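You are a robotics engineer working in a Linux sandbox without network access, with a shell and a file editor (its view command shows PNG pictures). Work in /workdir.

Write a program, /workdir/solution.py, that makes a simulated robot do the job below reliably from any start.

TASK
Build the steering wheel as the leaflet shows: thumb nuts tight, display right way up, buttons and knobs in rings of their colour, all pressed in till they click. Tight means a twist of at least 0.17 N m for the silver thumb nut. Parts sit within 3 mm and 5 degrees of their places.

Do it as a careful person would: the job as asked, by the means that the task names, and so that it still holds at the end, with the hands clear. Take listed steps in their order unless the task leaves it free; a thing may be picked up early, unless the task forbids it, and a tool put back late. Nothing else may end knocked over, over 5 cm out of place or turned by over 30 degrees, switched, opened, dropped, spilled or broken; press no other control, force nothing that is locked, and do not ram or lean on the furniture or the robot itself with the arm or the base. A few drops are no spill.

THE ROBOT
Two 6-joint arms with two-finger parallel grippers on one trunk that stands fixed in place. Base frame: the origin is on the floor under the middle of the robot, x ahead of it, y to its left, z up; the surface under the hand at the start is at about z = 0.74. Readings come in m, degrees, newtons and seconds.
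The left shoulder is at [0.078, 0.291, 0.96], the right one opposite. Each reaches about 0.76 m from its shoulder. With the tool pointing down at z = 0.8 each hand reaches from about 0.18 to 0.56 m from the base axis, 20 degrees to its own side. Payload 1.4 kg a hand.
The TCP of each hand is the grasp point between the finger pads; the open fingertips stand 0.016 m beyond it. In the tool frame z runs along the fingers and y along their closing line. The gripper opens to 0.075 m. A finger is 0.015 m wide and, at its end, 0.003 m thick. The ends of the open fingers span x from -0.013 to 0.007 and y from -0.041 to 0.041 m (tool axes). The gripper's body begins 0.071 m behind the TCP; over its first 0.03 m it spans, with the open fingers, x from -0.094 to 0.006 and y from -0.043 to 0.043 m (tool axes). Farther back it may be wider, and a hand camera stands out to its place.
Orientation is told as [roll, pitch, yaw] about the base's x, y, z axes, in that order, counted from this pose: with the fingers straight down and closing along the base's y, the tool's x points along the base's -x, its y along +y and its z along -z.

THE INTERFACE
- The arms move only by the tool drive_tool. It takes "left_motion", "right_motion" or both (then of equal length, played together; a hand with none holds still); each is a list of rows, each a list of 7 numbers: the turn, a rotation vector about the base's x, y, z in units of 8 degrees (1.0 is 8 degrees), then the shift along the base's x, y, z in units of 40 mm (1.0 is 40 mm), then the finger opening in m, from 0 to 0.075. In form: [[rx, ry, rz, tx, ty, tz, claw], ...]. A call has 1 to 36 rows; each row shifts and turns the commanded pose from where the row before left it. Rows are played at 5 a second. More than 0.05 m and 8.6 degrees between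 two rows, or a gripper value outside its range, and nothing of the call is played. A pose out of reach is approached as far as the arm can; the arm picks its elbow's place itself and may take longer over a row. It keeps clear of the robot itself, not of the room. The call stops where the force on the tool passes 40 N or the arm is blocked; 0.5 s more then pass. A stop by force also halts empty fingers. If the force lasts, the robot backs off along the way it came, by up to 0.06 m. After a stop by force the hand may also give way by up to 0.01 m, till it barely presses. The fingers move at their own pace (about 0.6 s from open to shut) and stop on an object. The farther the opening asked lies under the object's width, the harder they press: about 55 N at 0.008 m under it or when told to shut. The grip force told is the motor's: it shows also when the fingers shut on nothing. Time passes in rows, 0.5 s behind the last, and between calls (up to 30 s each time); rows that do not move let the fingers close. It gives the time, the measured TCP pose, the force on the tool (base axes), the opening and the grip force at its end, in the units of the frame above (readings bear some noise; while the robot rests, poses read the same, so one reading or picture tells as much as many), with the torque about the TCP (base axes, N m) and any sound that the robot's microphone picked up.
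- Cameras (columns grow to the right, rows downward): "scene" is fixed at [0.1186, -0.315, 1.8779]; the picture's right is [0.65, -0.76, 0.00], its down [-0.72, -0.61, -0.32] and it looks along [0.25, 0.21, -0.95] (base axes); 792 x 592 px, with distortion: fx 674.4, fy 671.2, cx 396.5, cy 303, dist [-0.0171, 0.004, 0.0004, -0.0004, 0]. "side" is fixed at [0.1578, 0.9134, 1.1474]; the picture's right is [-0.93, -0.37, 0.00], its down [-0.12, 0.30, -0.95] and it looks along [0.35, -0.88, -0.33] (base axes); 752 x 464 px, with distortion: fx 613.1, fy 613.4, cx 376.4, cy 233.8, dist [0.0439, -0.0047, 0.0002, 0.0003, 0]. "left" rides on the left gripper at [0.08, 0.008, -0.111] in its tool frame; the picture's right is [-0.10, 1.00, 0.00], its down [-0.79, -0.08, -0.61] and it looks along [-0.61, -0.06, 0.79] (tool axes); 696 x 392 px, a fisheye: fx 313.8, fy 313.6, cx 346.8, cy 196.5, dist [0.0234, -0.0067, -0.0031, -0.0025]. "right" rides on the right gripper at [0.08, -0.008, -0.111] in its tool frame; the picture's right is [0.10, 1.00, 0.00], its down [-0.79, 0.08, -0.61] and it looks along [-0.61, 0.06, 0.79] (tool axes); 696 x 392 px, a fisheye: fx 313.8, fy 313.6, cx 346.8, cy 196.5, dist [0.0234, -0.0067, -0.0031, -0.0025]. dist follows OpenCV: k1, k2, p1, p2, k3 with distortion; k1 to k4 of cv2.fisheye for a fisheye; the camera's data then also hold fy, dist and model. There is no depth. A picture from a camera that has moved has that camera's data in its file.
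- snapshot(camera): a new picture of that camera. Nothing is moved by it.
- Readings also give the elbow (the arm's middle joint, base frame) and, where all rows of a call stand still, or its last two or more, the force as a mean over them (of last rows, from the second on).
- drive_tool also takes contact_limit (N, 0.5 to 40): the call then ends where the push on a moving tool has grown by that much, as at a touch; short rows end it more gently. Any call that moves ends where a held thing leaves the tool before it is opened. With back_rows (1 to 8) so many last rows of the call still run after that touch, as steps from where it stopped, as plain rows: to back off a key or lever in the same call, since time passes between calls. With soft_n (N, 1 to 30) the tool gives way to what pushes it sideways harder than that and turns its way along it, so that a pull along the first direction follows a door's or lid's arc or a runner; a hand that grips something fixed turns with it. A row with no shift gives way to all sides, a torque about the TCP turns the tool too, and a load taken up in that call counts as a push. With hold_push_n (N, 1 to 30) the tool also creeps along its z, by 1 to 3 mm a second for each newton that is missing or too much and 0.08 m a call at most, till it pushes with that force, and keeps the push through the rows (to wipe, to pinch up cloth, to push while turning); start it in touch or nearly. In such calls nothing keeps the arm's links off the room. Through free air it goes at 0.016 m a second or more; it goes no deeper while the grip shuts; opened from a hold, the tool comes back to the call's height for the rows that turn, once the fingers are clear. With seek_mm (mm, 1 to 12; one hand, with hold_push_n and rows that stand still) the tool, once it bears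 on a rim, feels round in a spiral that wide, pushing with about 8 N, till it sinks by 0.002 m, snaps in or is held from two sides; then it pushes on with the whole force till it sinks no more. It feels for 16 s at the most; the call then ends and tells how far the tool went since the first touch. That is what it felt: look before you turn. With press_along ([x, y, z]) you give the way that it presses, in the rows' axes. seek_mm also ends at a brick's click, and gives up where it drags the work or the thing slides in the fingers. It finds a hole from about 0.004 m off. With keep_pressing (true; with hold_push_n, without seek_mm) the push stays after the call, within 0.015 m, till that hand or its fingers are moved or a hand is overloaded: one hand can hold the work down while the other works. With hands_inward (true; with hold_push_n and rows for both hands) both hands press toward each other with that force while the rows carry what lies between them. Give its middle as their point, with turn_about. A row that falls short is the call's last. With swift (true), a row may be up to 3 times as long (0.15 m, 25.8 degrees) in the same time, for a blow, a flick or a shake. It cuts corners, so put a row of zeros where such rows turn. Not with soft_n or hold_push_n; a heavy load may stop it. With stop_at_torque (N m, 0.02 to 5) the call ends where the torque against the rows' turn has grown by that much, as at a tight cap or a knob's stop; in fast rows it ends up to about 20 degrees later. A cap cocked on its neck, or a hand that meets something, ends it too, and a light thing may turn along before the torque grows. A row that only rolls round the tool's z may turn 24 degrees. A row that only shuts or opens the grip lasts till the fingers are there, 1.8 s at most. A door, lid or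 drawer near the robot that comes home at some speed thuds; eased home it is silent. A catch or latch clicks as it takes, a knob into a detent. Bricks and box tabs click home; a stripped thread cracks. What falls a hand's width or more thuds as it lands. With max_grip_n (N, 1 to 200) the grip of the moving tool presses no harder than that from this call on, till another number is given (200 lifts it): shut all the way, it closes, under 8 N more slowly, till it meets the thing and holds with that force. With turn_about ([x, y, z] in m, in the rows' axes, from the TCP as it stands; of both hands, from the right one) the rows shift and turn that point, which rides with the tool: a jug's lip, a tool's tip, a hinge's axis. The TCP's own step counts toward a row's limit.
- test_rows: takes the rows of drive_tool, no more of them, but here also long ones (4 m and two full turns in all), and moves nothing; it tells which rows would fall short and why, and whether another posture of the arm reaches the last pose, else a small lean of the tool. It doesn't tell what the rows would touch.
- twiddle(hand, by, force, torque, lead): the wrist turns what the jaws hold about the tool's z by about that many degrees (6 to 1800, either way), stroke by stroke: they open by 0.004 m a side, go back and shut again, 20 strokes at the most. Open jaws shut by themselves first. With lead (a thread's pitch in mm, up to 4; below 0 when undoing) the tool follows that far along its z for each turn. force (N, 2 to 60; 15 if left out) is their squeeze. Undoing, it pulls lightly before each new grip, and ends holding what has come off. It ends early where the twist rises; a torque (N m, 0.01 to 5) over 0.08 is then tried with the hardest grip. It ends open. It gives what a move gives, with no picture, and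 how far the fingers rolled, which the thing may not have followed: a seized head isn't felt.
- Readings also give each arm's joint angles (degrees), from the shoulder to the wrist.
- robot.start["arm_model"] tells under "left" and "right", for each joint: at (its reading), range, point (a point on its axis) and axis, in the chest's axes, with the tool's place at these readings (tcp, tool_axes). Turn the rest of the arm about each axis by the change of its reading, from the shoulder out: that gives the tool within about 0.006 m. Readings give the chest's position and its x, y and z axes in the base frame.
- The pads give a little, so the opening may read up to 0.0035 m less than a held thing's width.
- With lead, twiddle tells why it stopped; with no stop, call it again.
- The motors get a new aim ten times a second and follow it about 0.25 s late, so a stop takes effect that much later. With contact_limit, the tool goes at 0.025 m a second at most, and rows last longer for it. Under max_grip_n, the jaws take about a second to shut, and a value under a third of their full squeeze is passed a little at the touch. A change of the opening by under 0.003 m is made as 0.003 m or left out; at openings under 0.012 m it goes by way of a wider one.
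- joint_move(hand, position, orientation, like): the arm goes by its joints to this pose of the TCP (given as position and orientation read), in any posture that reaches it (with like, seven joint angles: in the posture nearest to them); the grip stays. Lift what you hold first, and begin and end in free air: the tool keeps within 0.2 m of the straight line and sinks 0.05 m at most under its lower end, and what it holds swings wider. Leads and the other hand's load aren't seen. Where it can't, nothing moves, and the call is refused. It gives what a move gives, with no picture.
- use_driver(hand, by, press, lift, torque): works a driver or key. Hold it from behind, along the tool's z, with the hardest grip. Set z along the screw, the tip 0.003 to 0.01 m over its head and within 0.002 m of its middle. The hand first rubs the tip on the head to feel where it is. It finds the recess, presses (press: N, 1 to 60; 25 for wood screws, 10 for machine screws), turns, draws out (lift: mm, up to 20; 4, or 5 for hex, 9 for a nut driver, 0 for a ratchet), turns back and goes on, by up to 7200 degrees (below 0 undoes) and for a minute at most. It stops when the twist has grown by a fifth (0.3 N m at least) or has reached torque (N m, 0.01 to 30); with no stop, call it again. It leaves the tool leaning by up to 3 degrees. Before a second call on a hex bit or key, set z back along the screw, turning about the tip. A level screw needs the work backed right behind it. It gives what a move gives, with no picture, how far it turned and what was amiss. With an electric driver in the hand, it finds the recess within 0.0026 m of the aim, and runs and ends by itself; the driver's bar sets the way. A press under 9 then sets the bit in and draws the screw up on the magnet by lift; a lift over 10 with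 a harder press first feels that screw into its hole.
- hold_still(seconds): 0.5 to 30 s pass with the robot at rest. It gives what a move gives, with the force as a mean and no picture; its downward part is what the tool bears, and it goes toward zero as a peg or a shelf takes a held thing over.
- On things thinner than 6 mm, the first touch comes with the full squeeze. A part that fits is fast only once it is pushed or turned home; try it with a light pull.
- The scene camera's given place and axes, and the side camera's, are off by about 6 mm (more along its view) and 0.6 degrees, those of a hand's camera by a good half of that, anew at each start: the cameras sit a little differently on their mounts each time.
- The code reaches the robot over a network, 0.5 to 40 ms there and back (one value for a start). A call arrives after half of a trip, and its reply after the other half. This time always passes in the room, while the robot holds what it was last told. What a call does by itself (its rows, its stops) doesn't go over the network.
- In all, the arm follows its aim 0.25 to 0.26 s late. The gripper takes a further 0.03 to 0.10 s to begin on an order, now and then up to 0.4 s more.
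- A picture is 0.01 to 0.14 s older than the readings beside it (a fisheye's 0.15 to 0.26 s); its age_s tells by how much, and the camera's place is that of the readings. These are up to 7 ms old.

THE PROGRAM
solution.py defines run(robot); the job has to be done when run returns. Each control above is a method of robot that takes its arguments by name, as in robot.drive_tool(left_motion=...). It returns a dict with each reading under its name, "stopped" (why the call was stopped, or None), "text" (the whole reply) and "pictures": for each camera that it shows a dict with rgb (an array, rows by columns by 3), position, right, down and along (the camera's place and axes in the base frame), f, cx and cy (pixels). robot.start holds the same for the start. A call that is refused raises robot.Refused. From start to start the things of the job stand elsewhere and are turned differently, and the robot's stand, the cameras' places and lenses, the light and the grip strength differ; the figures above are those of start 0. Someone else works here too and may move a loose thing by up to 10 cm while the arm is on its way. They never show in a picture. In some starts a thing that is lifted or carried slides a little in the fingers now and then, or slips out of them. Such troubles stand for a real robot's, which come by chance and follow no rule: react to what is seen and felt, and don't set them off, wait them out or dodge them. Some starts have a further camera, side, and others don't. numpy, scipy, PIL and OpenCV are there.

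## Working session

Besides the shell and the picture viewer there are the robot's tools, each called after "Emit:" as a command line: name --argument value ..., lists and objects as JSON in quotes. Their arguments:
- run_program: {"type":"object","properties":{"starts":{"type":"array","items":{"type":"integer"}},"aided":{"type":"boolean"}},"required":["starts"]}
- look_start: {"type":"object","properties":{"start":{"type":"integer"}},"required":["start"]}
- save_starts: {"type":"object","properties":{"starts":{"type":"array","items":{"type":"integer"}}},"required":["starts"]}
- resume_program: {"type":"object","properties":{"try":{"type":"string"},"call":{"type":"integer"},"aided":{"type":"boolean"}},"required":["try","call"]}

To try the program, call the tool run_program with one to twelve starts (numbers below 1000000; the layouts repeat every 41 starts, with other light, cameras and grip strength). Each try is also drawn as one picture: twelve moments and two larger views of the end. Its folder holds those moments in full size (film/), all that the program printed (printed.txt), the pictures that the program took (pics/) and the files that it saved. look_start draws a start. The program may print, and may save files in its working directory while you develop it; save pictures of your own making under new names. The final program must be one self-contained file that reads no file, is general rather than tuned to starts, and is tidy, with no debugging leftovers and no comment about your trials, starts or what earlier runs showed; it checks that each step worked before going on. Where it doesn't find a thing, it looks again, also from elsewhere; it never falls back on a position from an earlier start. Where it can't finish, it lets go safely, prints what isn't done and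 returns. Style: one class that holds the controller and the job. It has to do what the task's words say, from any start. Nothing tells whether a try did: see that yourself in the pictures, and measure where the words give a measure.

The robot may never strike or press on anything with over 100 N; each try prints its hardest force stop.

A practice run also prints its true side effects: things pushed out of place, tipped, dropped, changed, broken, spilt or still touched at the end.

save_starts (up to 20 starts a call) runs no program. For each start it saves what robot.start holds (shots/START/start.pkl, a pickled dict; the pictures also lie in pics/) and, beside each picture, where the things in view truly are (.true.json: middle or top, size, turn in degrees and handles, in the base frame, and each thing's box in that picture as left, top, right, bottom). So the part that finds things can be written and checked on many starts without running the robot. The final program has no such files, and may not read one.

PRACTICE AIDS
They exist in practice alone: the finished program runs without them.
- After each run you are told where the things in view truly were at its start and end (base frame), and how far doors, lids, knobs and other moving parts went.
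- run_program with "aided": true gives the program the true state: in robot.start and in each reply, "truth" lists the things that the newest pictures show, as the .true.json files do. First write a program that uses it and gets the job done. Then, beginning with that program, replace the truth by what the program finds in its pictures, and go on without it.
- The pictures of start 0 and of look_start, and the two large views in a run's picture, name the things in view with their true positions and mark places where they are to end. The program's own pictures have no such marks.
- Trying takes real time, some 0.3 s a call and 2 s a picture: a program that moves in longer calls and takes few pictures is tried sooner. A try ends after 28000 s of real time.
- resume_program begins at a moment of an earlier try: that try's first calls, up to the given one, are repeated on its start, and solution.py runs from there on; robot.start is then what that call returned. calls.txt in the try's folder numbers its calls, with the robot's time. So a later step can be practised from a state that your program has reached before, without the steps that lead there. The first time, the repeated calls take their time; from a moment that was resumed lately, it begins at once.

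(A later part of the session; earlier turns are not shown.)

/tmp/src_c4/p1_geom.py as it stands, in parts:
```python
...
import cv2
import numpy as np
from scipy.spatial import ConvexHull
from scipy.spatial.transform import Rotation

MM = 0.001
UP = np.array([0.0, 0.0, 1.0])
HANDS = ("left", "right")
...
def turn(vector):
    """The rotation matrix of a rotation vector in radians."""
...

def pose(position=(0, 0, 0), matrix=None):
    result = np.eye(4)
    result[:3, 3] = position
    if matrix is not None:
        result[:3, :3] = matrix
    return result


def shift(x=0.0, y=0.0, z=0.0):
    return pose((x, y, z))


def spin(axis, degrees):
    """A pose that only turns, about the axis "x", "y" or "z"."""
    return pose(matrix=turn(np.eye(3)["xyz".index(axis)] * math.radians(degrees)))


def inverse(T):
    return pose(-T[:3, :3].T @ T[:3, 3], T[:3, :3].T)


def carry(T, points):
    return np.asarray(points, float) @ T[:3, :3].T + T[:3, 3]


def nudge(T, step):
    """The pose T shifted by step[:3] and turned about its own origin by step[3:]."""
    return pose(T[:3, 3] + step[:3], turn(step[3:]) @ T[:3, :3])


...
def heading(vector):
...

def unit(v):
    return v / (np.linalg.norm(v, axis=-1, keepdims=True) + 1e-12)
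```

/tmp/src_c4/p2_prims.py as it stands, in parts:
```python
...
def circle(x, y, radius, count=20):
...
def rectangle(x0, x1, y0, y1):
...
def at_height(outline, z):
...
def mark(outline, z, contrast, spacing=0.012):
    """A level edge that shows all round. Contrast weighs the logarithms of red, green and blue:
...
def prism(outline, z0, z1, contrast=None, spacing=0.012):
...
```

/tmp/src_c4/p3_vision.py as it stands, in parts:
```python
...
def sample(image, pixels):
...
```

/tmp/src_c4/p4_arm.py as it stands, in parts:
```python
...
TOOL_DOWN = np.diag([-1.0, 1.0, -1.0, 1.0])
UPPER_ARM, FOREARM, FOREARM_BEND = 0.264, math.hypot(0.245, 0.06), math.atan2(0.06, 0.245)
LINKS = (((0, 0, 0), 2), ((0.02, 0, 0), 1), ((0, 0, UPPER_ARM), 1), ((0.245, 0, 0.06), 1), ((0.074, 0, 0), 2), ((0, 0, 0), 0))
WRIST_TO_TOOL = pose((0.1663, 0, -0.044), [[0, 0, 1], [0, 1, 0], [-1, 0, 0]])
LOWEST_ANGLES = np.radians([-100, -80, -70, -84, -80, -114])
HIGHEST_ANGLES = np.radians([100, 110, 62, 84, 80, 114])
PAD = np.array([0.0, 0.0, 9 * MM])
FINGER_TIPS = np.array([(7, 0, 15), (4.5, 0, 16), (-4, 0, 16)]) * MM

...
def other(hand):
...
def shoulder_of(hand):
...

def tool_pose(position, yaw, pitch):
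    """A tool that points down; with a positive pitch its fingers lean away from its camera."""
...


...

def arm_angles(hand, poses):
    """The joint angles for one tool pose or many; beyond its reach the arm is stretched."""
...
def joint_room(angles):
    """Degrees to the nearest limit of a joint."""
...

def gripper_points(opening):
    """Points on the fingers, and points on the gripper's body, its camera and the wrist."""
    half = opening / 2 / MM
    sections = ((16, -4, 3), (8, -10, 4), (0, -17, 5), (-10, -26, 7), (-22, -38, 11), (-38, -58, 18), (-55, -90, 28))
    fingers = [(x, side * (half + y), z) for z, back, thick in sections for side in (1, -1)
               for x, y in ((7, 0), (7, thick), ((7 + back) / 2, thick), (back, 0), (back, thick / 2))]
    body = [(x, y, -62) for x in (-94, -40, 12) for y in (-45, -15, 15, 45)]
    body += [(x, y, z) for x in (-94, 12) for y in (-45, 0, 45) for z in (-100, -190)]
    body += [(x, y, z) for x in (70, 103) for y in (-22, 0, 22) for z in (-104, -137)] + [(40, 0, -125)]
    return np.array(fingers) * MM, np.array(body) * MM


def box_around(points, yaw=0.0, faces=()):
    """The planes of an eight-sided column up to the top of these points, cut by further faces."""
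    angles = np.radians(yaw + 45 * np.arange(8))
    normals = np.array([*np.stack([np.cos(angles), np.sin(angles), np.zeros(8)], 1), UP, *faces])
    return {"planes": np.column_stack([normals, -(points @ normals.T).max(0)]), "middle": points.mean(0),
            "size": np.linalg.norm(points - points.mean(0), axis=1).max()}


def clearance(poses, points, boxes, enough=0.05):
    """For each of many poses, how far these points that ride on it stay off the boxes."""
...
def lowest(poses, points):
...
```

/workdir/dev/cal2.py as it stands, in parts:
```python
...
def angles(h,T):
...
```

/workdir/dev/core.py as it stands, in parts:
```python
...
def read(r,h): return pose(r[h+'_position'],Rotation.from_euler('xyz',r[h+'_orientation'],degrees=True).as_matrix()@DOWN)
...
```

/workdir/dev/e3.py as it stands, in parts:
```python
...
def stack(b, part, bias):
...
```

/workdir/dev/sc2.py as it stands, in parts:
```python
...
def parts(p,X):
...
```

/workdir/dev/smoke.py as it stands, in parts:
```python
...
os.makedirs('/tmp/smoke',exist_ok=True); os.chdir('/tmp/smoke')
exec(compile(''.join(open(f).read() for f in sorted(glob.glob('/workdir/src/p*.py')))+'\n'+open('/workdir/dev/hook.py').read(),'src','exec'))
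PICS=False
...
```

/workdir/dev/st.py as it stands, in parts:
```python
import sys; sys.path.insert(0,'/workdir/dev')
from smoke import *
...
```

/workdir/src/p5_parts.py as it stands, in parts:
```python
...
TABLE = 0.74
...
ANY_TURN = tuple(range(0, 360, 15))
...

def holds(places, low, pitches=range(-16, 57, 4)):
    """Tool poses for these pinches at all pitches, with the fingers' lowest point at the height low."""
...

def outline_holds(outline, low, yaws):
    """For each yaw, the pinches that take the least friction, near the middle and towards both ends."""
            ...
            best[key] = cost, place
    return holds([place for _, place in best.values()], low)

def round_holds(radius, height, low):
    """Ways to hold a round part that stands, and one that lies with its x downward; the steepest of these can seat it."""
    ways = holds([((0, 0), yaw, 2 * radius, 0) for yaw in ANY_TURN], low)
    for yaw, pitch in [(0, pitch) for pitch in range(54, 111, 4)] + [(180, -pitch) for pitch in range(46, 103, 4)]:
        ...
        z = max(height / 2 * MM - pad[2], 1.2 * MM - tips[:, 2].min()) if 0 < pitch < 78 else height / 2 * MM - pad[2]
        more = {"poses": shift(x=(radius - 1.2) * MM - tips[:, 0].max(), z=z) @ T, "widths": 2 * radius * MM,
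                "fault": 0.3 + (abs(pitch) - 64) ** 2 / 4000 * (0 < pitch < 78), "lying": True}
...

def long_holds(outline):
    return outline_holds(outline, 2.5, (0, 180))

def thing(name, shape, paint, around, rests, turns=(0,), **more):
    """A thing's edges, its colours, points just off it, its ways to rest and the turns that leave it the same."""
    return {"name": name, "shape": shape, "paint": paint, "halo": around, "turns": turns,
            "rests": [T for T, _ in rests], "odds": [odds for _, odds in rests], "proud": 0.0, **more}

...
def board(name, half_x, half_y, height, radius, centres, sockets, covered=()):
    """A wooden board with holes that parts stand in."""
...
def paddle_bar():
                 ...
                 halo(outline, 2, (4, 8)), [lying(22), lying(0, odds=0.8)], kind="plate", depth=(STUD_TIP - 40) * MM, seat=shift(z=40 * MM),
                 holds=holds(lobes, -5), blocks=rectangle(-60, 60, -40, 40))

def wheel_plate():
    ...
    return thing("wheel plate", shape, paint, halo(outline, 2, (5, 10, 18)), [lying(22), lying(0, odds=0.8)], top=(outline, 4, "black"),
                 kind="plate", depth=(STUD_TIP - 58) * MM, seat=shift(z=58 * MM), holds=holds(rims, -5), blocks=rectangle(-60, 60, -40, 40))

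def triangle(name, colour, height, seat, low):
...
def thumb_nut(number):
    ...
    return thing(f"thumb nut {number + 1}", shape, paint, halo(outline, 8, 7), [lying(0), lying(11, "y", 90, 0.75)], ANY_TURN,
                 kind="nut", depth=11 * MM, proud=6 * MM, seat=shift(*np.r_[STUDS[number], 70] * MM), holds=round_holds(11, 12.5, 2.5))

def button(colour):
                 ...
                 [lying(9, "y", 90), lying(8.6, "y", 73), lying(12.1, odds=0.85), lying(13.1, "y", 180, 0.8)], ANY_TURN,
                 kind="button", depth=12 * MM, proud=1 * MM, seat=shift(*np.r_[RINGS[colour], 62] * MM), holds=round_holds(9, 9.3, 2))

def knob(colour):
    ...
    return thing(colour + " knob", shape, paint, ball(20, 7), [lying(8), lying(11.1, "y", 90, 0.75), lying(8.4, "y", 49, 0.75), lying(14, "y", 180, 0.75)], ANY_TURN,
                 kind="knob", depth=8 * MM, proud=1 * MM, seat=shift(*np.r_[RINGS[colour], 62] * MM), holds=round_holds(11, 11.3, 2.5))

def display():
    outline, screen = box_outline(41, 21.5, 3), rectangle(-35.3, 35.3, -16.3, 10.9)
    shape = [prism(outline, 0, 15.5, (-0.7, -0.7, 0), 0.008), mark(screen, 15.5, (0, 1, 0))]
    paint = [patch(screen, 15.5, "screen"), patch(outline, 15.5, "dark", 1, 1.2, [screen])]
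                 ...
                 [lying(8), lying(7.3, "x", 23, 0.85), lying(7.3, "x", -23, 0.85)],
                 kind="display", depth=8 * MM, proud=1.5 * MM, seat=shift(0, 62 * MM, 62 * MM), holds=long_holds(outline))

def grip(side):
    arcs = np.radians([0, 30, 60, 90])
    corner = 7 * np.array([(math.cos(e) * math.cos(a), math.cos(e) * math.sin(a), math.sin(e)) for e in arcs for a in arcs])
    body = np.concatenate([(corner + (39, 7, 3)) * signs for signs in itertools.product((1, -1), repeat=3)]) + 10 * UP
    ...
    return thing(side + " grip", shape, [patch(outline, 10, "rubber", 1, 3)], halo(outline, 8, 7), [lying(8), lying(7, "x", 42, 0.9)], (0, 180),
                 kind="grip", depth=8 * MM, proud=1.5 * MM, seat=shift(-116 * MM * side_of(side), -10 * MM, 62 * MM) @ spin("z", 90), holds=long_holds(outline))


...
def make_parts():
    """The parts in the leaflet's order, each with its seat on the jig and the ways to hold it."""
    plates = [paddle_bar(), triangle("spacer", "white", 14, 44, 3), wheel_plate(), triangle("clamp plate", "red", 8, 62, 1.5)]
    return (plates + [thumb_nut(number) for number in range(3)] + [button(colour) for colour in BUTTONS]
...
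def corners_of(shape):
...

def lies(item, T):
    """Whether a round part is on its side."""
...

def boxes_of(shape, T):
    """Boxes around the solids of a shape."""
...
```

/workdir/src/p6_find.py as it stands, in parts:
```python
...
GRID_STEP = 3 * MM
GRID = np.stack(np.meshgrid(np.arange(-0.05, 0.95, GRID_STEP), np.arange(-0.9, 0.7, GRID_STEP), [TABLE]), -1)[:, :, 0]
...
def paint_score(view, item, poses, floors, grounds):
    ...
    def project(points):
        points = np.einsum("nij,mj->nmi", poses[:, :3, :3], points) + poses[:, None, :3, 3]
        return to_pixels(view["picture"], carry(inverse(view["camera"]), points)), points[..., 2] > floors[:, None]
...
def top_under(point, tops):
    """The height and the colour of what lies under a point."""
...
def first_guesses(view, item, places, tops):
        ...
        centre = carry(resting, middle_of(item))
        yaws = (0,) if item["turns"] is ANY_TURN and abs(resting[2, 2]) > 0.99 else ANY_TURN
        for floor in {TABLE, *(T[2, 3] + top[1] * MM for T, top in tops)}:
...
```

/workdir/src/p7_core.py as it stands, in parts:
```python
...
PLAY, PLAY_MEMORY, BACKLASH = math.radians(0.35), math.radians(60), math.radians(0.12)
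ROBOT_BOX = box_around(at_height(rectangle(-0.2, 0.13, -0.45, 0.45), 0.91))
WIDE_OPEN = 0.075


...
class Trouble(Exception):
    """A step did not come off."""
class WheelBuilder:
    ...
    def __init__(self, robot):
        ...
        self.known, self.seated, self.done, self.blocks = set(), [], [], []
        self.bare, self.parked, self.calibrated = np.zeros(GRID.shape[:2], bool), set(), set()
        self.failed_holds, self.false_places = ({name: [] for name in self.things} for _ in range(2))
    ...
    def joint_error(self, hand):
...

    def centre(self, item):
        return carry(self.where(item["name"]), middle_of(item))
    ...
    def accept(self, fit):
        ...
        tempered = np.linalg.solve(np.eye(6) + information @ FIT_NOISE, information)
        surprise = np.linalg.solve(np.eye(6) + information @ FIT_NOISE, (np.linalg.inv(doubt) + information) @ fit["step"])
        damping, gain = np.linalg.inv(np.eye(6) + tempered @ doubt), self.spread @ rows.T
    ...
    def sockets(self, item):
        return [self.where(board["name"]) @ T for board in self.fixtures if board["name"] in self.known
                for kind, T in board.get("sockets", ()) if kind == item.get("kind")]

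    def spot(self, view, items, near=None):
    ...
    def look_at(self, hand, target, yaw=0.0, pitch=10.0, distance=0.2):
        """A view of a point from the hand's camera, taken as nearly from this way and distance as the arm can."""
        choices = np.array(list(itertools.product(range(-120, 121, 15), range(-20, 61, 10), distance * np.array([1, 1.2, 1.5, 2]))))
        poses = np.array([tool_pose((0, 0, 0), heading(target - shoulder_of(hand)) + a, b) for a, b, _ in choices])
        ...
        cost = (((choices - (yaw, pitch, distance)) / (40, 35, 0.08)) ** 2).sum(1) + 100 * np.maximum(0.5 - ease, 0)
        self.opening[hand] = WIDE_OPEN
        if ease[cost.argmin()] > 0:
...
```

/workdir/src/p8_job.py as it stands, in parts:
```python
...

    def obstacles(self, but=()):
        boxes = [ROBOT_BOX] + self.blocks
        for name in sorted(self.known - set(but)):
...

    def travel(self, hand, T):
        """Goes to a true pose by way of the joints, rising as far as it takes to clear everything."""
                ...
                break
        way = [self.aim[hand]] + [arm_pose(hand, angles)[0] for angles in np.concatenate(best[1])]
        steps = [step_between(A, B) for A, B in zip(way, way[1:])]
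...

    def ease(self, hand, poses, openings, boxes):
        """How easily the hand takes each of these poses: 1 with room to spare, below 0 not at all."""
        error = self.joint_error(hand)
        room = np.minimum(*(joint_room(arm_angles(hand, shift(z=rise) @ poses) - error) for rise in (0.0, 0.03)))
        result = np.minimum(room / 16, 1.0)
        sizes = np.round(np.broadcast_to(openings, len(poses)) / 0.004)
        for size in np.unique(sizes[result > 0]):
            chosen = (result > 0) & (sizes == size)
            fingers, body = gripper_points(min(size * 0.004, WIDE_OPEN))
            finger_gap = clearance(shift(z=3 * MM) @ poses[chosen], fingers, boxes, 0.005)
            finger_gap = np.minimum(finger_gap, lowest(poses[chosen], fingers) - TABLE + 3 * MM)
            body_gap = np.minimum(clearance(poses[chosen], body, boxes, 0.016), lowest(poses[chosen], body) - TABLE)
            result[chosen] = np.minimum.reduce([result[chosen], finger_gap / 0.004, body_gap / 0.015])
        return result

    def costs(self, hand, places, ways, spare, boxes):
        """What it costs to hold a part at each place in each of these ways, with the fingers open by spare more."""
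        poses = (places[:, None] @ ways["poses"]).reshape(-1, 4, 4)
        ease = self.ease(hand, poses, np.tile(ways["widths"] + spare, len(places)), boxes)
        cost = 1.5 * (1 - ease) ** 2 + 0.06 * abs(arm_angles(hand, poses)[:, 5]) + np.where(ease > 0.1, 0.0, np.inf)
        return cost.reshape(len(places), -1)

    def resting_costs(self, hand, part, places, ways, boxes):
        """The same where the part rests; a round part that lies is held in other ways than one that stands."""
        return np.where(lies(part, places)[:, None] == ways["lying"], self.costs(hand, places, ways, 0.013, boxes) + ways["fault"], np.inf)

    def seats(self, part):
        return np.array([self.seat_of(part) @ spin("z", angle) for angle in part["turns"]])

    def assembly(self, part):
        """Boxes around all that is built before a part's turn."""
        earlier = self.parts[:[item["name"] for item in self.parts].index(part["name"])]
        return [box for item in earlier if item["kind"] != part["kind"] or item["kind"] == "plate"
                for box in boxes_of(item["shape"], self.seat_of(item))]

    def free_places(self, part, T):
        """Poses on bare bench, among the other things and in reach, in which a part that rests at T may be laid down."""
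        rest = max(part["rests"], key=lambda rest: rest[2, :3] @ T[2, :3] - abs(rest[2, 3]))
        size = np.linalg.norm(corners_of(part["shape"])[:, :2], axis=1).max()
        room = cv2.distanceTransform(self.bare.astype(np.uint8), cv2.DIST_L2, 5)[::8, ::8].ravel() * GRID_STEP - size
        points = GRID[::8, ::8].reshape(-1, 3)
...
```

```bash
cd /workdir && cp -r src src_old6 && python - <<'E'
import re
def sub(f,a,b,cnt=1):
    s=open(f).read(); assert a in s,(f,a[:60]); open(f,'w').write(s.replace(a,b,cnt))
def between(f,a,b,new):
    s=open(f).read(); i=s.index(a); j=s.index(b,i) if b else len(s); open(f,'w').write(s[:i]+new+s[j:])
f='src/p1_geom.py'
between(f,'def pose(','def nudge(','''def pose(position=(0, 0, 0), matrix=None):
    """A pose, or one for each of many positions."""
    result = np.tile(np.eye(4), np.shape(position)[:-1] + (1, 1))
    result[..., :3, 3] = position
    if matrix is not None:
        result[..., :3, :3] = matrix
    return result


def shift(x=0.0, y=0.0, z=0.0):
    return pose(np.stack(np.broadcast_arrays(x, y, z), -1))


def spin(axis, degrees):
    """A pose that only turns, about the axis "x", "y" or "z"; or one for each of many angles."""
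    (i, j), angles = {"x": (1, 2), "y": (2, 0), "z": (0, 1)}[axis], np.radians(degrees)
    T = np.tile(np.eye(4), angles.shape + (1, 1))
    T[..., i, i], T[..., i, j], T[..., j, i], T[..., j, j] = np.cos(angles), -np.sin(angles), np.sin(angles), np.cos(angles)
    return T


def carry(T, points):
    """Where a pose puts these points; or where each of many poses puts them all."""
    return np.asarray(points, float) @ T[..., :3, :3].swapaxes(-1, -2) + (T[:, None, :3, 3] if T.ndim > 2 else T[:3, 3])


''')
sub(f,'import numpy as np\n','import numpy as np\nfrom numpy.linalg import inv as inverse\n')
sub(f,'def unit(v):','''def combinations(*ranges):
    """All combinations of these values, as one array for each range."""
    return np.array(list(itertools.product(*ranges)), float).T


def unit(v):''')
f='src/p4_arm.py'
sub(f,'LINKS = (((0, 0, 0), 2), ((0.02, 0, 0), 1), ((0, 0, UPPER_ARM), 1), ((0.245, 0, 0.06), 1), ((0.074, 0, 0), 2), ((0, 0, 0), 0))',
 'LINKS = ((shift(), "z"), (shift(0.02), "y"), (shift(z=UPPER_ARM), "y"), (shift(0.245, 0, 0.06), "y"), (shift(0.074), "z"), (shift(), "x"))')
sub(f,'FINGER_TIPS = np.array([(7, 0, 15), (4.5, 0, 16), (-4, 0, 16)]) * MM','FINGER_TIPS = np.array([(x, y, 17) for x in (7.5, -7) for y in (3, -3)]) * MM\nWIDE_OPEN, SPARE = 0.075, 0.013')
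between(f,'def tool_pose(','def arm_angles(','''def tool_pose(position, yaw, pitch, roll=0.0):
    """A tool that points down; with a positive pitch its fingers lean away from its camera, and roll tilts their closing line."""
    return pose(position) @ spin("z", yaw) @ spin("x", roll) @ spin("y", -pitch) @ TOOL_DOWN


def arm_pose(hand, angles):
    """The tool's pose at these joint angles, and a point and the direction of each joint's axis."""
    T, axes = pose(shoulder_of(hand)), []
    for (link, axis), angle in zip(LINKS, np.degrees(angles).T):
        T = T @ link @ spin(axis, angle)
        axes.append((T[..., :3, 3], T[..., :3, "xyz".index(axis)]))
    return T @ WRIST_TO_TOOL, axes


''')
between(f,'def gripper_points(','def box_around(','''def gripper_points(opening):
    """Points on the fingers, and points on the gripper's body, its camera and the wrist."""
    half = opening / 2 / MM
    sections = ((17, -7, 3), (8, -11, 4), (0, -17, 5), (-10, -26, 7), (-22, -38, 11), (-38, -58, 18), (-55, -90, 28))
    fingers = [(x, side * (half + y), z) for z, back, thick in sections for side in (1, -1)
               for x, y in ((7.5, 0), (7.5, thick), ((7 + back) / 2, thick), (back, 0), (back, thick / 2))]
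    body = [(x, y, -62) for x in (-94, -40, 12) for y in (-45, -15, 15, 45)]
    body += [(x, y, z) for x in (-94, 12) for y in (-45, 0, 45) for z in (-80, -100, -145, -190)]
    body += [(x, y, z) for x in (70, 103) for y in (-22, 0, 22) for z in (-104, -137)] + [(40, 0, -125)]
    return np.array(fingers) * MM, np.array(body) * MM


def touching(leans):
    """These leans of the tool, shifted so that its shut fingers touch the origin from above."""
    tips = carry(leans, FINGER_TIPS)
    weights = np.exp(-tips[..., 2:] / MM)
    return pose(-(tips * weights).sum(1) / weights.sum(1)) @ leans


''')
open(f,'a').write('''

ROBOT_BOXES = [box_around(at_height(rectangle(-0.2, 0.16, -0.45, 0.45), 0.862)), box_around(at_height(circle(0, 0, 0.06), 1.6))]
ROBOT_BOXES += [box_around(at_height(circle(*shoulder_of(hand)[:2], 0.075), 1.03)) for hand in HANDS]
''')
f='src/p5_parts.py'
between(f,'def holds(places','def outline_holds(','''def holds(places, lows, pitches=np.arange(-28, 57, 4)):
    """Tool poses for these pinches at all pitches, with the fingers' lowest point at each of the heights; the first is the best."""
    index, low, pitch = combinations(range(len(places)), lows, pitches)
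    x, y, yaw, width, slant = np.array([(*middle, *more) for middle, *more in places])[index.astype(int)].T
    leans = tool_pose((0, 0, 0), yaw, pitch) @ pose(-PAD)
    return {"poses": shift(x * MM, y * MM, low * MM - lowest(leans, FINGER_TIPS)) @ leans, "widths": width * MM,
            "fault": slant / 50 + np.hypot(x, y) / 400 + (pitch - 8) ** 2 / 4000 + (low != lows[0]), "lying": np.zeros(len(x), bool)}


def some(ways, chosen):
    return {key: column[chosen] for key, column in ways.items()}


def one_way(T, width):
    return {"poses": T[None], "widths": np.array([width])}


''')
sub(f,'return holds([place for _, place in best.values()], low)','return holds([place for _, place in best.values()], [low])')
sub(f,'for yaw in ANY_TURN], low)','for yaw in ANY_TURN], [low])')
between(f,'def long_holds(','def thing(','''def long_holds(width, low):
    return holds([((x, 0), yaw, width, abs(x)) for x in (0, -12, 12) for yaw in (0, 180)], [low])


def rough_holds(item, T, floor):
    """Pinches on a part at T from any side and at a slant; it turns square to the pads as they shut."""
    yaw, pitch, roll = combinations(range(0, 360, 6), range(-36, 55, 9), range(-30, 31, 6))
    poses = tool_pose(carry(T, item["core"]), yaw, pitch, roll) @ pose(-PAD)
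    along, _, up = np.degrees(np.arcsin(np.minimum(abs(poses[:, :3, 1] @ T[:3, :3]), 1.0))).T
    if is_round(item):
        slant, fit = np.minimum(up, 90 - up) / 90, (abs(roll) < 20) & (yaw % 12 == 0)
    else:
        slant, fit = (along / 45) ** 2 + (up / 20) ** 2, (along < 54) & (up < 19)
    poses, fault = poses[fit], (slant + (pitch - 8) ** 2 / 4000 + roll ** 2 / 1500)[fit]
    ends = np.array([point for point in corners_of(item["shape"]) if point[0] >= 0])
    skin = np.linspace(ends, ends * (-1, 1, 1), int(ends[:, 0].max() / 0.0015)).reshape(-1, 3)
    x, y, z = np.moveaxis(carry(inverse(poses) @ T, skin), -1, 0)

    def extent(between):
        return np.where(between, y, -1.0).max(1), np.where(between, y, 1.0).min(1)

    high, low = extent(abs(x) < 8 * MM)
    poses, widths = poses @ shift(y=(high + low) / 2), high - low
    tips = lowest(poses, FINGER_TIPS) - abs(poses[:, 2, 1]) * np.minimum(widths + SPARE, WIDE_OPEN) / 2
    back = np.maximum(floor + 1.2 * MM - tips, 0.0) / -poses[:, 2, 2]
    high, low = extent((abs(x) < 8 * MM) & (z + back[:, None] < 13.5 * MM))
    ways = {"poses": inverse(T) @ poses @ shift(z=-back), "widths": widths, "fault": fault}
    return some(ways, (widths < WIDE_OPEN - 0.007) & (high - low > widths - 1.5 * MM))


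''')
sub(f,'''"odds": [odds for _, odds in rests], "proud": 0.0, **more}''','''"odds": [odds for _, odds in rests], "proud": 0.0, "lay": [0], **more}''')
sub(f,'holds=holds(lobes, -5), blocks','holds=holds(lobes, [-5, 0.7]), lay=[], blocks')
sub(f,'holds=holds(rims, -5), blocks','holds=holds(rims, [-5, 0.7]), lay=[], blocks')
sub(f,'holds=round_holds(11, 12.5, 2.5))','holds=round_holds(11, 12.5, 1.5),\n                 core=6.3 * MM * UP, lay=[0, 1])')
sub(f,'holds=round_holds(9, 9.3, 2))','holds=round_holds(9, 9.3, 1.2),\n                 core=4.7 * MM * UP)')
sub(f,'holds=round_holds(11, 11.3, 2.5))','holds=round_holds(11, 11.3, 1.5),\n                 core=5.7 * MM * UP, lay=[0, 1])')
sub(f,'prism(outline, 0, 15.5, (-0.7, -0.7, 0), 0.008), mark(screen, 15.5, (0, 1, 0))]','prism(outline, 0, 15.5, (-0.7, -0.7, 0), 0.025), mark(screen, 15.5, (0, 1, 0), 0.006)]')
sub(f,'seat=shift(0, 62 * MM, 62 * MM), holds=long_holds(outline))','seat=shift(0, 62 * MM, 62 * MM), holds=long_holds(43, 1.5), core=8 * MM * UP)')
sub(f,'@ spin("z", 90), holds=long_holds(outline))','@ spin("z", 90),\n                 holds=long_holds(28, 1.5), core=10 * MM * UP)')
sub(f,'arcs = np.radians([0, 30, 60, 90])\n    corner = 7 * np.array([(math.cos(e) * math.cos(a), math.cos(e) * math.sin(a), math.sin(e)) for e in arcs for a in arcs])',
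 'corner = 7 * unit(np.array([(1, 0, 0), (0, 1, 0), (0, 0, 1), (1, 1, 1), *itertools.permutations((0.87, 0.5, 0))]))')
sub(f,'triangle("spacer", "white", 14, 44, 3)','triangle("spacer", "white", 14, 44, 2)')
sub(f,'triangle("clamp plate", "red", 8, 62, 1.5)','triangle("clamp plate", "red", 8, 62, 0.8)')
between(f,'def lies(item','def boxes_of(','''def is_round(item):
    return item["turns"] is ANY_TURN


def lies(item, T):
    """Whether a round part is on its side."""
    return is_round(item) & (abs(T[..., 2, 2]) < 0.75)


def squared(item, T, width):
    """A part's pose T in the tool's frame once the fingers have shut to this width; None if that fits none of its holds."""
    ways = some(item["holds"], abs(item["holds"]["widths"] - 1.2 * MM - width) < 2.4 * MM)
    if not len(ways["widths"]):
        return None
    if is_round(item):
        T = T @ spin("z", heading(T[1, :2]) - 90)
        T = T @ spin("z", 180 * (T[2, 0] < 0))
    lines = ways["poses"][:, :3, 1] @ T[:3, :3].T
    best = np.argmax(lines[:, 1] - np.linalg.norm(carry(T @ ways["poses"], [PAD])[:, 0] - PAD, axis=1))
    axis = np.cross(lines[best], (0, 1, 0))
    T = pose(PAD, turn(unit(axis) * math.atan2(np.linalg.norm(axis), lines[best, 1]))) @ pose(-PAD) @ T
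    return shift(y=-(T @ ways["poses"][best])[1, 3]) @ T


''')
sub('src/p6_find.py','item["turns"] is ANY_TURN and','is_round(item) and')
sub('src/p6_find.py','points = np.einsum("nij,mj->nmi", poses[:, :3, :3], points) + poses[:, None, :3, 3]','points = carry(poses, points)')
f='src/p7_core.py'
sub(f,'ROBOT_BOX = box_around(at_height(rectangle(-0.2, 0.13, -0.45, 0.45), 0.91))\nWIDE_OPEN = 0.075\n','DETOUR = 0.7\n')
E
grep -n "np.linalg.inv" src/*.py | wc -l; sed -i 's/np\.linalg\.inv(/inverse(/g' src/*.py; cat dev/sc3.py
```

```text
4
from sc import *
from scipy.optimize import least_squares
Bp=np.array([T for _,T in B]); Op=np.array(OK)[::3]
f,bd=gripper_points(.04); P=np.concatenate([f,bd])
W=lambda X:np.einsum('nij,mj->nmi',X[:,:3,:3],P)+X[:,None,:3,3]
WB,WO=W(Bp),W(Op)
def gap(X,x1,z1,x2,z2,x3):
    x,y,z=X[...,0],X[...,1],X[...,2]
    return np.minimum.reduce([np.maximum(x-x1,z-z1),np.maximum.reduce([x-x2,z-z2,abs(y-.3)-.09]),np.maximum(x-x3,abs(y)-.06)]).min(1)
for par in [(.13,.91,0,0,0),(.15,.92,.14,1.03,.06),(.16,.93,.14,1.03,.06),(.16,.94,.14,1.05,.06),(.165,.95,.14,1.05,.06)]:
    d=gap(WB,*par); print(par,np.percentile(d,[0,10,25,50,75,90,95,100]),(gap(WO,*par)<0).mean())
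d=gap(WB,.16,.93,.14,1.03,.06)
for i in np.argsort(-d)[:12]:
    T=Bp[i]; print('%.3f'%d[i],T[:3,3],round(wrap(heading(T[:3,1])-90)),round(math.degrees(math.asin(-T[2,0]))),np.degrees(arm_angles('left',T)).round(),P[WB[i][:,0].argmin()]*1e3,WB[i][WB[i][:,0].argmin()])
print()
for i in np.argsort(d)[:8]:
    T=Bp[i]; print('%.3f'%d[i],T[:3,3],round(wrap(heading(T[:3,1])-90)),round(math.degrees(math.asin(-T[2,0]))),np.degrees(arm_angles('left',T)).round(),P[WB[i][:,0].argmin()]*1e3,WB[i][WB[i][:,0].argmin()])
print('dense')
more=[(x,y,z) for x in (-94,12) for y in (-45,0,45) for z in (-80,)]+[(x,y,z) for x in (-80,-44,-10) for y in (-32,32) for z in (-130,-160)]+[(7,y,z) for y in (-25,25) for z in (-46,-30)]
P=np.concatenate([f,bd,np.array(more)*MM]); WB,WO=W(Bp),W(Op)
def gap2(X,x1,z1,r2,z2,r3):
    x,y,z=X[...,0],X[...,1],X[...,2]
    return np.stack([np.maximum(x-x1,z-z1).min(1),np.maximum(np.hypot(x-.06,y-.3)-r2,z-z2).min(1),(np.hypot(x,y)-r3).min(1)],1)
for par in [(.165,z1,r2,z2,.05) for z1 in (.85,.86,.87,.88,.9) for r2,z2 in ((.07,1.0),(.09,1.0))]:
    d=gap2(WB,*par).min(1); print(par,np.percentile(d,[0,10,25,50,75,90,95,100]),'%.2f'%(gap2(WO,*par).min(1)<0).mean())
D=gap2(WB,.165,.87,.08,1.0,.05); d=D.min(1)
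for i in np.argsort(-d)[:10]:
    T=Bp[i]; print(D[i],T[:3,3],round(wrap(heading(T[:3,1])-90)),round(math.degrees(math.asin(-T[2,0]))),np.degrees(arm_angles('left',T)).round(),P[WB[i][:,0].argmin()]*1e3,WB[i][WB[i][:,0].argmin()])
```

```bash
cd /workdir && cat > dev/ed.py <<'E'
def sub(f,a,b,cnt=1):
    f='/workdir/'+f; s=open(f).read(); assert a in s,(f,a[:60]); open(f,'w').write(s.replace(a,b,cnt))
def between(f,a,b,new):
    f='/workdir/'+f; s=open(f).read(); i=s.index(a); j=s.index(b,i+1) if b else len(s); open(f,'w').write(s[:i]+new+s[j:])
P1,P2,P3,P4,P5,P6,P7,P8,P9=['src/'+n+'.py' for n in 'p1_geom p2_prims p3_vision p4_arm p5_parts p6_find p7_core p8_job p9_steps'.split()]
HOOK='dev/hook.py'
E
python - <<'E'
import sys; sys.path.insert(0,'dev')
from ed import *
sub(P5,'round_holds(11, 12.5, 1.5)','round_holds(11, 12.5, 2.5)')
sub(P5,'round_holds(9, 9.3, 1.2)','round_holds(9, 9.3, 2)')
sub(P5,'round_holds(11, 11.3, 1.5)','round_holds(11, 11.3, 2.5)')
sub(P5,'long_holds(43, 1.5)','long_holds(43)'); sub(P5,'long_holds(28, 1.5)','long_holds(28)')
sub(P5,'def long_holds(width, low):','def long_holds(width):'); sub(P5,'for yaw in (0, 180)], [low])','for yaw in (0, 180)], [2.5])')
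sub(P5,'14, 44, 2)','14, 44, 3)'); sub(P5,'8, 62, 0.8)','8, 62, 1.2)')
sub(P5,'shift(x=(radius - 1.2) * MM','shift(x=(radius - 1.8) * MM')
sub(P7,'''        return [self.where(board["name"]) @ T for board in self.fixtures if board["name"] in self.known
                for kind, T in board.get("sockets", ()) if kind == item.get("kind")]
''','''        """Where a part may stand in holes: on a board, or at its seat once it has been brought there."""
        return [self.where(board["name"]) @ T for board in self.fixtures if board["name"] in self.known
                for kind, T in board.get("sockets", ()) if kind == item.get("kind")] + (
            [self.seat_of(item) @ shift(z=item["proud"] / 2)] if item["name"] in self.brought else [])
''')
sub(P7,'self.bare, self.parked, self.calibrated = np.zeros(GRID.shape[:2], bool), set(), set()','self.bare, self.parked, self.calibrated, self.brought = np.zeros(GRID.shape[:2], bool), set(), set(), set()')
sub(P7,'''    def centre(self, item):''','''    def resting(self, part):
        """Where a part is; a round one that lies is taken to have its x downward."""
        T = self.where(part["name"])
        return T @ spin("z", heading(-T[2, :2]) * lies(part, T))

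    def centre(self, item):''')
between(P7,'        choices = np.array(list(itertools.product(range(-120','        self.opening[hand] = WIDE_OPEN','''        yaws, pitches, distances = combinations(range(-120, 121, 15), range(-20, 61, 10), distance * np.array([1, 1.2, 1.5, 2]))
        leans = tool_pose((0, 0, 0), heading(target - shoulder_of(hand)) + yaws, pitches)
        cameras = leans @ self.value[hand + " camera"]
        poses = pose(target - unit(cameras[:, :3, 2] - 0.25 * cameras[:, :3, 1]) * distances[:, None] - cameras[:, :3, 3]) @ leans
        ease = self.ease(hand, shift(z=-0.02) @ poses, WIDE_OPEN, self.obstacles())
        cost = ((yaws - yaw) / 40) ** 2 + ((pitches - pitch) / 35) ** 2 + ((distances - distance) / 0.08) ** 2 + 100 * np.maximum(0.5 - ease, 0)
''')
sub(P8,'boxes = [ROBOT_BOX] + self.blocks','boxes = list(self.blocks)')
between(P8,'    def travel(self','        way = [self.aim[hand]]','''    def gap_to_robot(self, hand, poses, points):
        """How far these points on the tool stay off the robot, truly and as its readings have it."""
        told = arm_pose(hand, arm_angles(hand, poses) - self.joint_error(hand))[0]
        return np.minimum(clearance(poses, points, ROBOT_BOXES, 0.03), clearance(told, points, ROBOT_BOXES, 0.03))

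    def travel(self, hand, T):
        """Goes to a true pose by way of the joints, rising and swinging out as far as it takes to clear everything."""
        points = np.concatenate(gripper_points(self.opening[hand]))
        if self.held and self.held["hand"] == hand:
            part = self.held["part"]
            points = np.concatenate([points, carry(self.value[part["name"]], corners_of(part["shape"])[::3])])
        boxes, ends, error = self.obstacles(), np.array([self.tool(hand), T]), self.joint_error(hand)
        best, floor = None, ends[:, 2, 3].min()
        for height, bulge in itertools.product(np.arange(floor, max(floor + 0.01, 1.02), 0.02), (0.0, 0.06)):
            raised = arm_angles(hand, shift(z=np.maximum(height - ends[:, 2, 3], 0.0)) @ ends)
            halfway = arm_pose(hand, raised.mean(0))[0]
            halfway[:2, 3] += bulge * unit(halfway[:3, 3] - shoulder_of(hand))[:2]
            corners = np.array([arm_angles(hand, ends[0]), raised[0], arm_angles(hand, halfway), raised[1], arm_angles(hand, T)]) - error
            corners[1:] = np.clip(corners[1:], LOWEST_ANGLES + 0.02, HIGHEST_ANGLES - 0.02)
            legs = [np.linspace(a, b, int(np.degrees(abs(b - a)).max() / 3) + 2)[1:] for a, b in zip(corners, corners[1:])]
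            crossing = arm_pose(hand, np.concatenate([corners[1:2], *legs[1:3]]) + error)[0]
            gap = min(clearance(crossing, points, boxes).min(), lowest(crossing, points).min() - TABLE,
                      self.gap_to_robot(hand, crossing, points).min() * 3)
            if best is None or gap > best[0] + 1 * MM:
                best = gap, legs
            if gap > 0.025:
                break
''')
sub(P8,'way = [self.aim[hand]] + [arm_pose(hand, angles)[0] for angles in np.concatenate(best[1])]','way = [self.aim[hand], *arm_pose(hand, np.concatenate(best[1]))[0]]')
sub(P8,'''    def obstacles(self''','''    def sink(self, hand, T, pace=0.12, force=15):
        """Glides down to a true pose, but no farther than to a touch."""
        return self.glide(hand, T, pace, contact_limit=force)

    def obstacles(self''')
between(P8,'    def ease(self',None,'''    def ease(self, hand, poses, openings, boxes):
        """How easily the hand takes each of these poses: 1 with room to spare, below 0 not at all."""
        error = self.joint_error(hand)
        room = np.minimum(*(joint_room(arm_angles(hand, shift(z=rise) @ poses) - error) for rise in (0.0, 0.035)))
        result = np.minimum(room / 16, 1.0)
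        sizes = np.round(np.minimum(np.broadcast_to(openings, len(poses)), WIDE_OPEN) / 0.003)
        for size in np.unique(sizes[result > 0]):
            chosen = (result > 0) & (sizes == size)
            tools, (fingers, body) = poses[chosen], gripper_points(size * 0.003)
            finger_gap = np.minimum(clearance(shift(z=3 * MM) @ tools, fingers, boxes, 0.005), lowest(tools, fingers) - TABLE + 3 * MM)
            body_gap = np.minimum.reduce([clearance(tools, body, boxes, 0.016), lowest(tools, body) - TABLE, self.gap_to_robot(hand, tools, body)])
            result[chosen] = np.minimum.reduce([result[chosen], finger_gap / 0.004, body_gap / 0.015])
        return result

    def costs(self, hand, places, ways, boxes, spare=SPARE, least=0.1):
        """What it costs to hold a part at each place in each of these ways, with the fingers open by spare more."""
        poses = (places[:, None] @ ways["poses"]).reshape(-1, 4, 4)
        ease = self.ease(hand, poses, np.tile(ways["widths"] + spare, len(places)), boxes)
        cost = 1.5 * (1 - ease) ** 2 + 0.06 * abs(arm_angles(hand, poses)[:, 5]) + np.where(ease > least, 0.0, np.inf)
        return cost.reshape(len(places), len(ways["poses"]))

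    def taking_costs(self, hand, part, places, ways, boxes):
        """The same for a part's own holds, which are made for a part that stands level or for a round one that lies."""
        suits = np.where(ways["lying"], lies(part, places)[:, None], places[:, 2:3, 2] > 0.97)
        return np.where(suits, self.costs(hand, places, ways, boxes) + ways["fault"], np.inf)

    def seats(self, part):
        return self.seat_of(part) @ spin("z", part["turns"])

    def seating_costs(self, hand, part, ways, boxes):
        """What it costs to seat a part in each of its turns and each of these ways."""
        return np.where(ways["poses"][:, 2, 2] < -0.22, self.costs(hand, self.seats(part), ways, boxes, 0.008, 0.22), np.inf)

    def assembly(self, part):
        """Boxes around all that is built before a part's turn."""
        earlier = self.parts[:[item["name"] for item in self.parts].index(part["name"])]
        return [box for item in earlier if item["kind"] != part["kind"] or item["kind"] == "plate"
                for box in boxes_of(item["shape"], self.seat_of(item))]

    def room_at(self, points, part):
        """How much bare bench a part would have around it at these points."""
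        edge = cv2.distanceTransform(self.bare.astype(np.uint8), cv2.DIST_L2, 5) * GRID_STEP
        boxes = self.obstacles([part["name"]]) + self.assembly(self.parts[-1]) + ROBOT_BOXES
        room = np.minimum(sample(edge, (points - GRID[0, 0])[:, :2] / GRID_STEP), clearance(pose(points), np.zeros((1, 3)), boxes, 0.3))
        return room - np.linalg.norm(corners_of(part["shape"])[:, :2], axis=1).max()

    def free_places(self, part):
        """Poses on bare bench, among the other things and in reach, in which a part may be laid down."""
        points = GRID[::8, ::8].reshape(-1, 3)
        room = self.room_at(points, part)
        reach = np.min([abs(np.linalg.norm((points - shoulder_of(hand))[:, :2], axis=1) - 0.33) for hand in HANDS], axis=0)
        merit = np.where((room > 0.015) & (reach < 0.25), np.minimum(room, 0.045) - reach / 10, -np.inf)
        rests = [spin("z", yaw) @ rest for rest in (part["rests"][index] for index in part["lay"])
                 for yaw in ((0,) if is_round(part) and not lies(part, rest) else range(0, 360, 20))]
        places = []
        while rests and len(places) < 24 * len(rests) and merit.max() > -np.inf:
            point = points[merit.argmax()]
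            places += [pose(point) @ rest for rest in rests]
            merit[np.linalg.norm(points - point, axis=1) < 0.06] = -np.inf
        return np.array(places).reshape(-1, 4, 4)

    def stopovers(self, part, boxes):
        """Free places for a part, and what it costs to bring it from each to its seat, with one more stop at most."""
        places, ways, tables = self.free_places(part), part["holds"], []
        for hand in HANDS:
            seating, useful = self.seating_costs(hand, part, ways, boxes).min(0), ways["lying"].copy()
            for cost in (seating + ways["fault"], ways["fault"] + 0.3 * self.random.random(len(seating))):
                useful[np.argsort(cost)[:40]] = True
            tables.append((self.taking_costs(hand, part, places, some(ways, useful), boxes), seating[useful]))
        taking, seating = (np.concatenate(column, -1) for column in zip(*tables))
        onward = (taking + (taking + seating).min(1, keepdims=True)).min(0, initial=np.inf) + DETOUR
        return places, (taking + np.minimum(seating, onward)).min(1) + DETOUR

    def plan(self, part, aside, favourite=None):
        """The hand and the hold to take a part with, for its seat or for a place from which it is easier to; None if there is none."""
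        T, now = self.resting(part), self.obstacles([part["name"]])
        later, options = now + self.assembly(part) * aside, []

        def offer(hand, ways, costs, straight):
            costs = costs + 0.3 * (favourite == other(hand))
            for failed_hand, failed in self.failed_holds[part["name"]]:
                costs += 0.4 * (failed_hand == hand) * (np.linalg.norm((T @ ways["poses"] - failed) * (1, 1, 1, 30), axis=(1, 2)) < 0.7)
            if len(costs):
                options.append({**some(ways, costs.argmin()), "hand": hand, "cost": costs.min(), "straight": straight})

        def cheapest():
            return min(options, key=lambda option: option["cost"], default={"cost": np.inf})

        taking = {hand: self.taking_costs(hand, part, T[None], part["holds"], now)[0] for hand in HANDS}
        for hand in HANDS * (not aside):
            offer(hand, part["holds"], taking[hand] + self.seating_costs(hand, part, part["holds"], now).min(0), True)
        if cheapest()["cost"] > DETOUR + 0.4 and min(costs.min() for costs in taking.values()) < np.inf:
            places, remaining = self.stopovers(part, later)
            for hand in HANDS:
                best = np.argsort(taking[hand])[:min(60, np.isfinite(taking[hand]).sum())]
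                laying = self.costs(hand, places, some(part["holds"], best), later) + remaining[:, None]
                offer(hand, some(part["holds"], best), taking[hand][best] + laying.min(0, initial=np.inf), False)
        if cheapest()["cost"] > 2.2 and "core" in part:
            ways = rough_holds(part, T, top_under(T[:3, 3], self.tops())[0])
            for hand in HANDS:
                offer(hand, ways, self.costs(hand, T[None], ways, now)[0] + ways["fault"] + 2.0, False)
        return cheapest() if cheapest()["cost"] < np.inf else None

    def plan_load(self, aside):
        """Where to take the held part: a free place, or None for its seat."""
        hand, part = self.held["hand"], self.held["part"]
        way, boxes = self.load_way(), self.obstacles() + self.assembly(part) * aside
        straight = self.seating_costs(hand, part, way, boxes).min() if self.held["square"] and not aside else np.inf
        if straight < 1.0:
            return None
        places, remaining = self.stopovers(part, boxes)
        laying = self.costs(hand, places, way, boxes)[:, 0] + np.minimum(remaining, 9.0)
        if min(straight, laying.min(initial=np.inf)) == np.inf:
            raise Trouble(f"the {part['name']} is held askew")
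        return None if straight < laying.min(initial=np.inf) else places[laying.argmin()]

    def load_way(self):
        return one_way(inverse(self.value[self.held["part"]["name"]]), self.held["width"])

    def is_hemmed_in(self, part):
        """Whether what is built before a part's turn would make it hard to take."""
        gone = [item["name"] for item in self.parts if item["kind"] != part["kind"]] + [part["name"]]
        now, T = self.obstacles(gone), self.resting(part)[None]
        free, hemmed = (min(self.taking_costs(hand, part, T, part["holds"], boxes).min() for hand in HANDS)
                        for boxes in (now, now + self.assembly(part)))
        return hemmed > max(free + 0.3, 1.0) or free == np.inf
''')
E
grep -n "====\|plan\|TROUBLE" runs/018_start20/log.txt | grep -B1 -A4 clamp | head -30 | cut -c1-200; grep "spot.*clamp" runs/018_start20/log.txt | head -3 | cut -c1-200
```

```text
152:[84]   plan -> left cost 0.34 tool [485 208 774  -7   8   0] rel pitch 8 w32.0 seat
186:[106] ==== clamp plate  t190
187:[106]   plan -> right cost 0.82 tool [ 552 -148  758   -1    8    0] rel pitch 8 w27.1 seat
197:[115] TROUBLE in inspect the clamp plate is not where it was
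200:[116] ==== clamp plate  t216
215:[141] TROUBLE in pick the clamp plate is nowhere to be seen
218:[142] ==== clamp plate  t256
233:[167] TROUBLE in pick the clamp plate is nowhere to be seen
236:[168] ==== clamp plate  t293
251:[193] TROUBLE in pick the clamp plate is nowhere to be seen
[3]    spot s clamp plate 0.92 p0.98 e0.87 r0 [ 530 -156  740 -153    0] | true [ 512 -151  744] y-153 t0 bel-true [14.8  1.7  0. ] y-153 t0
```

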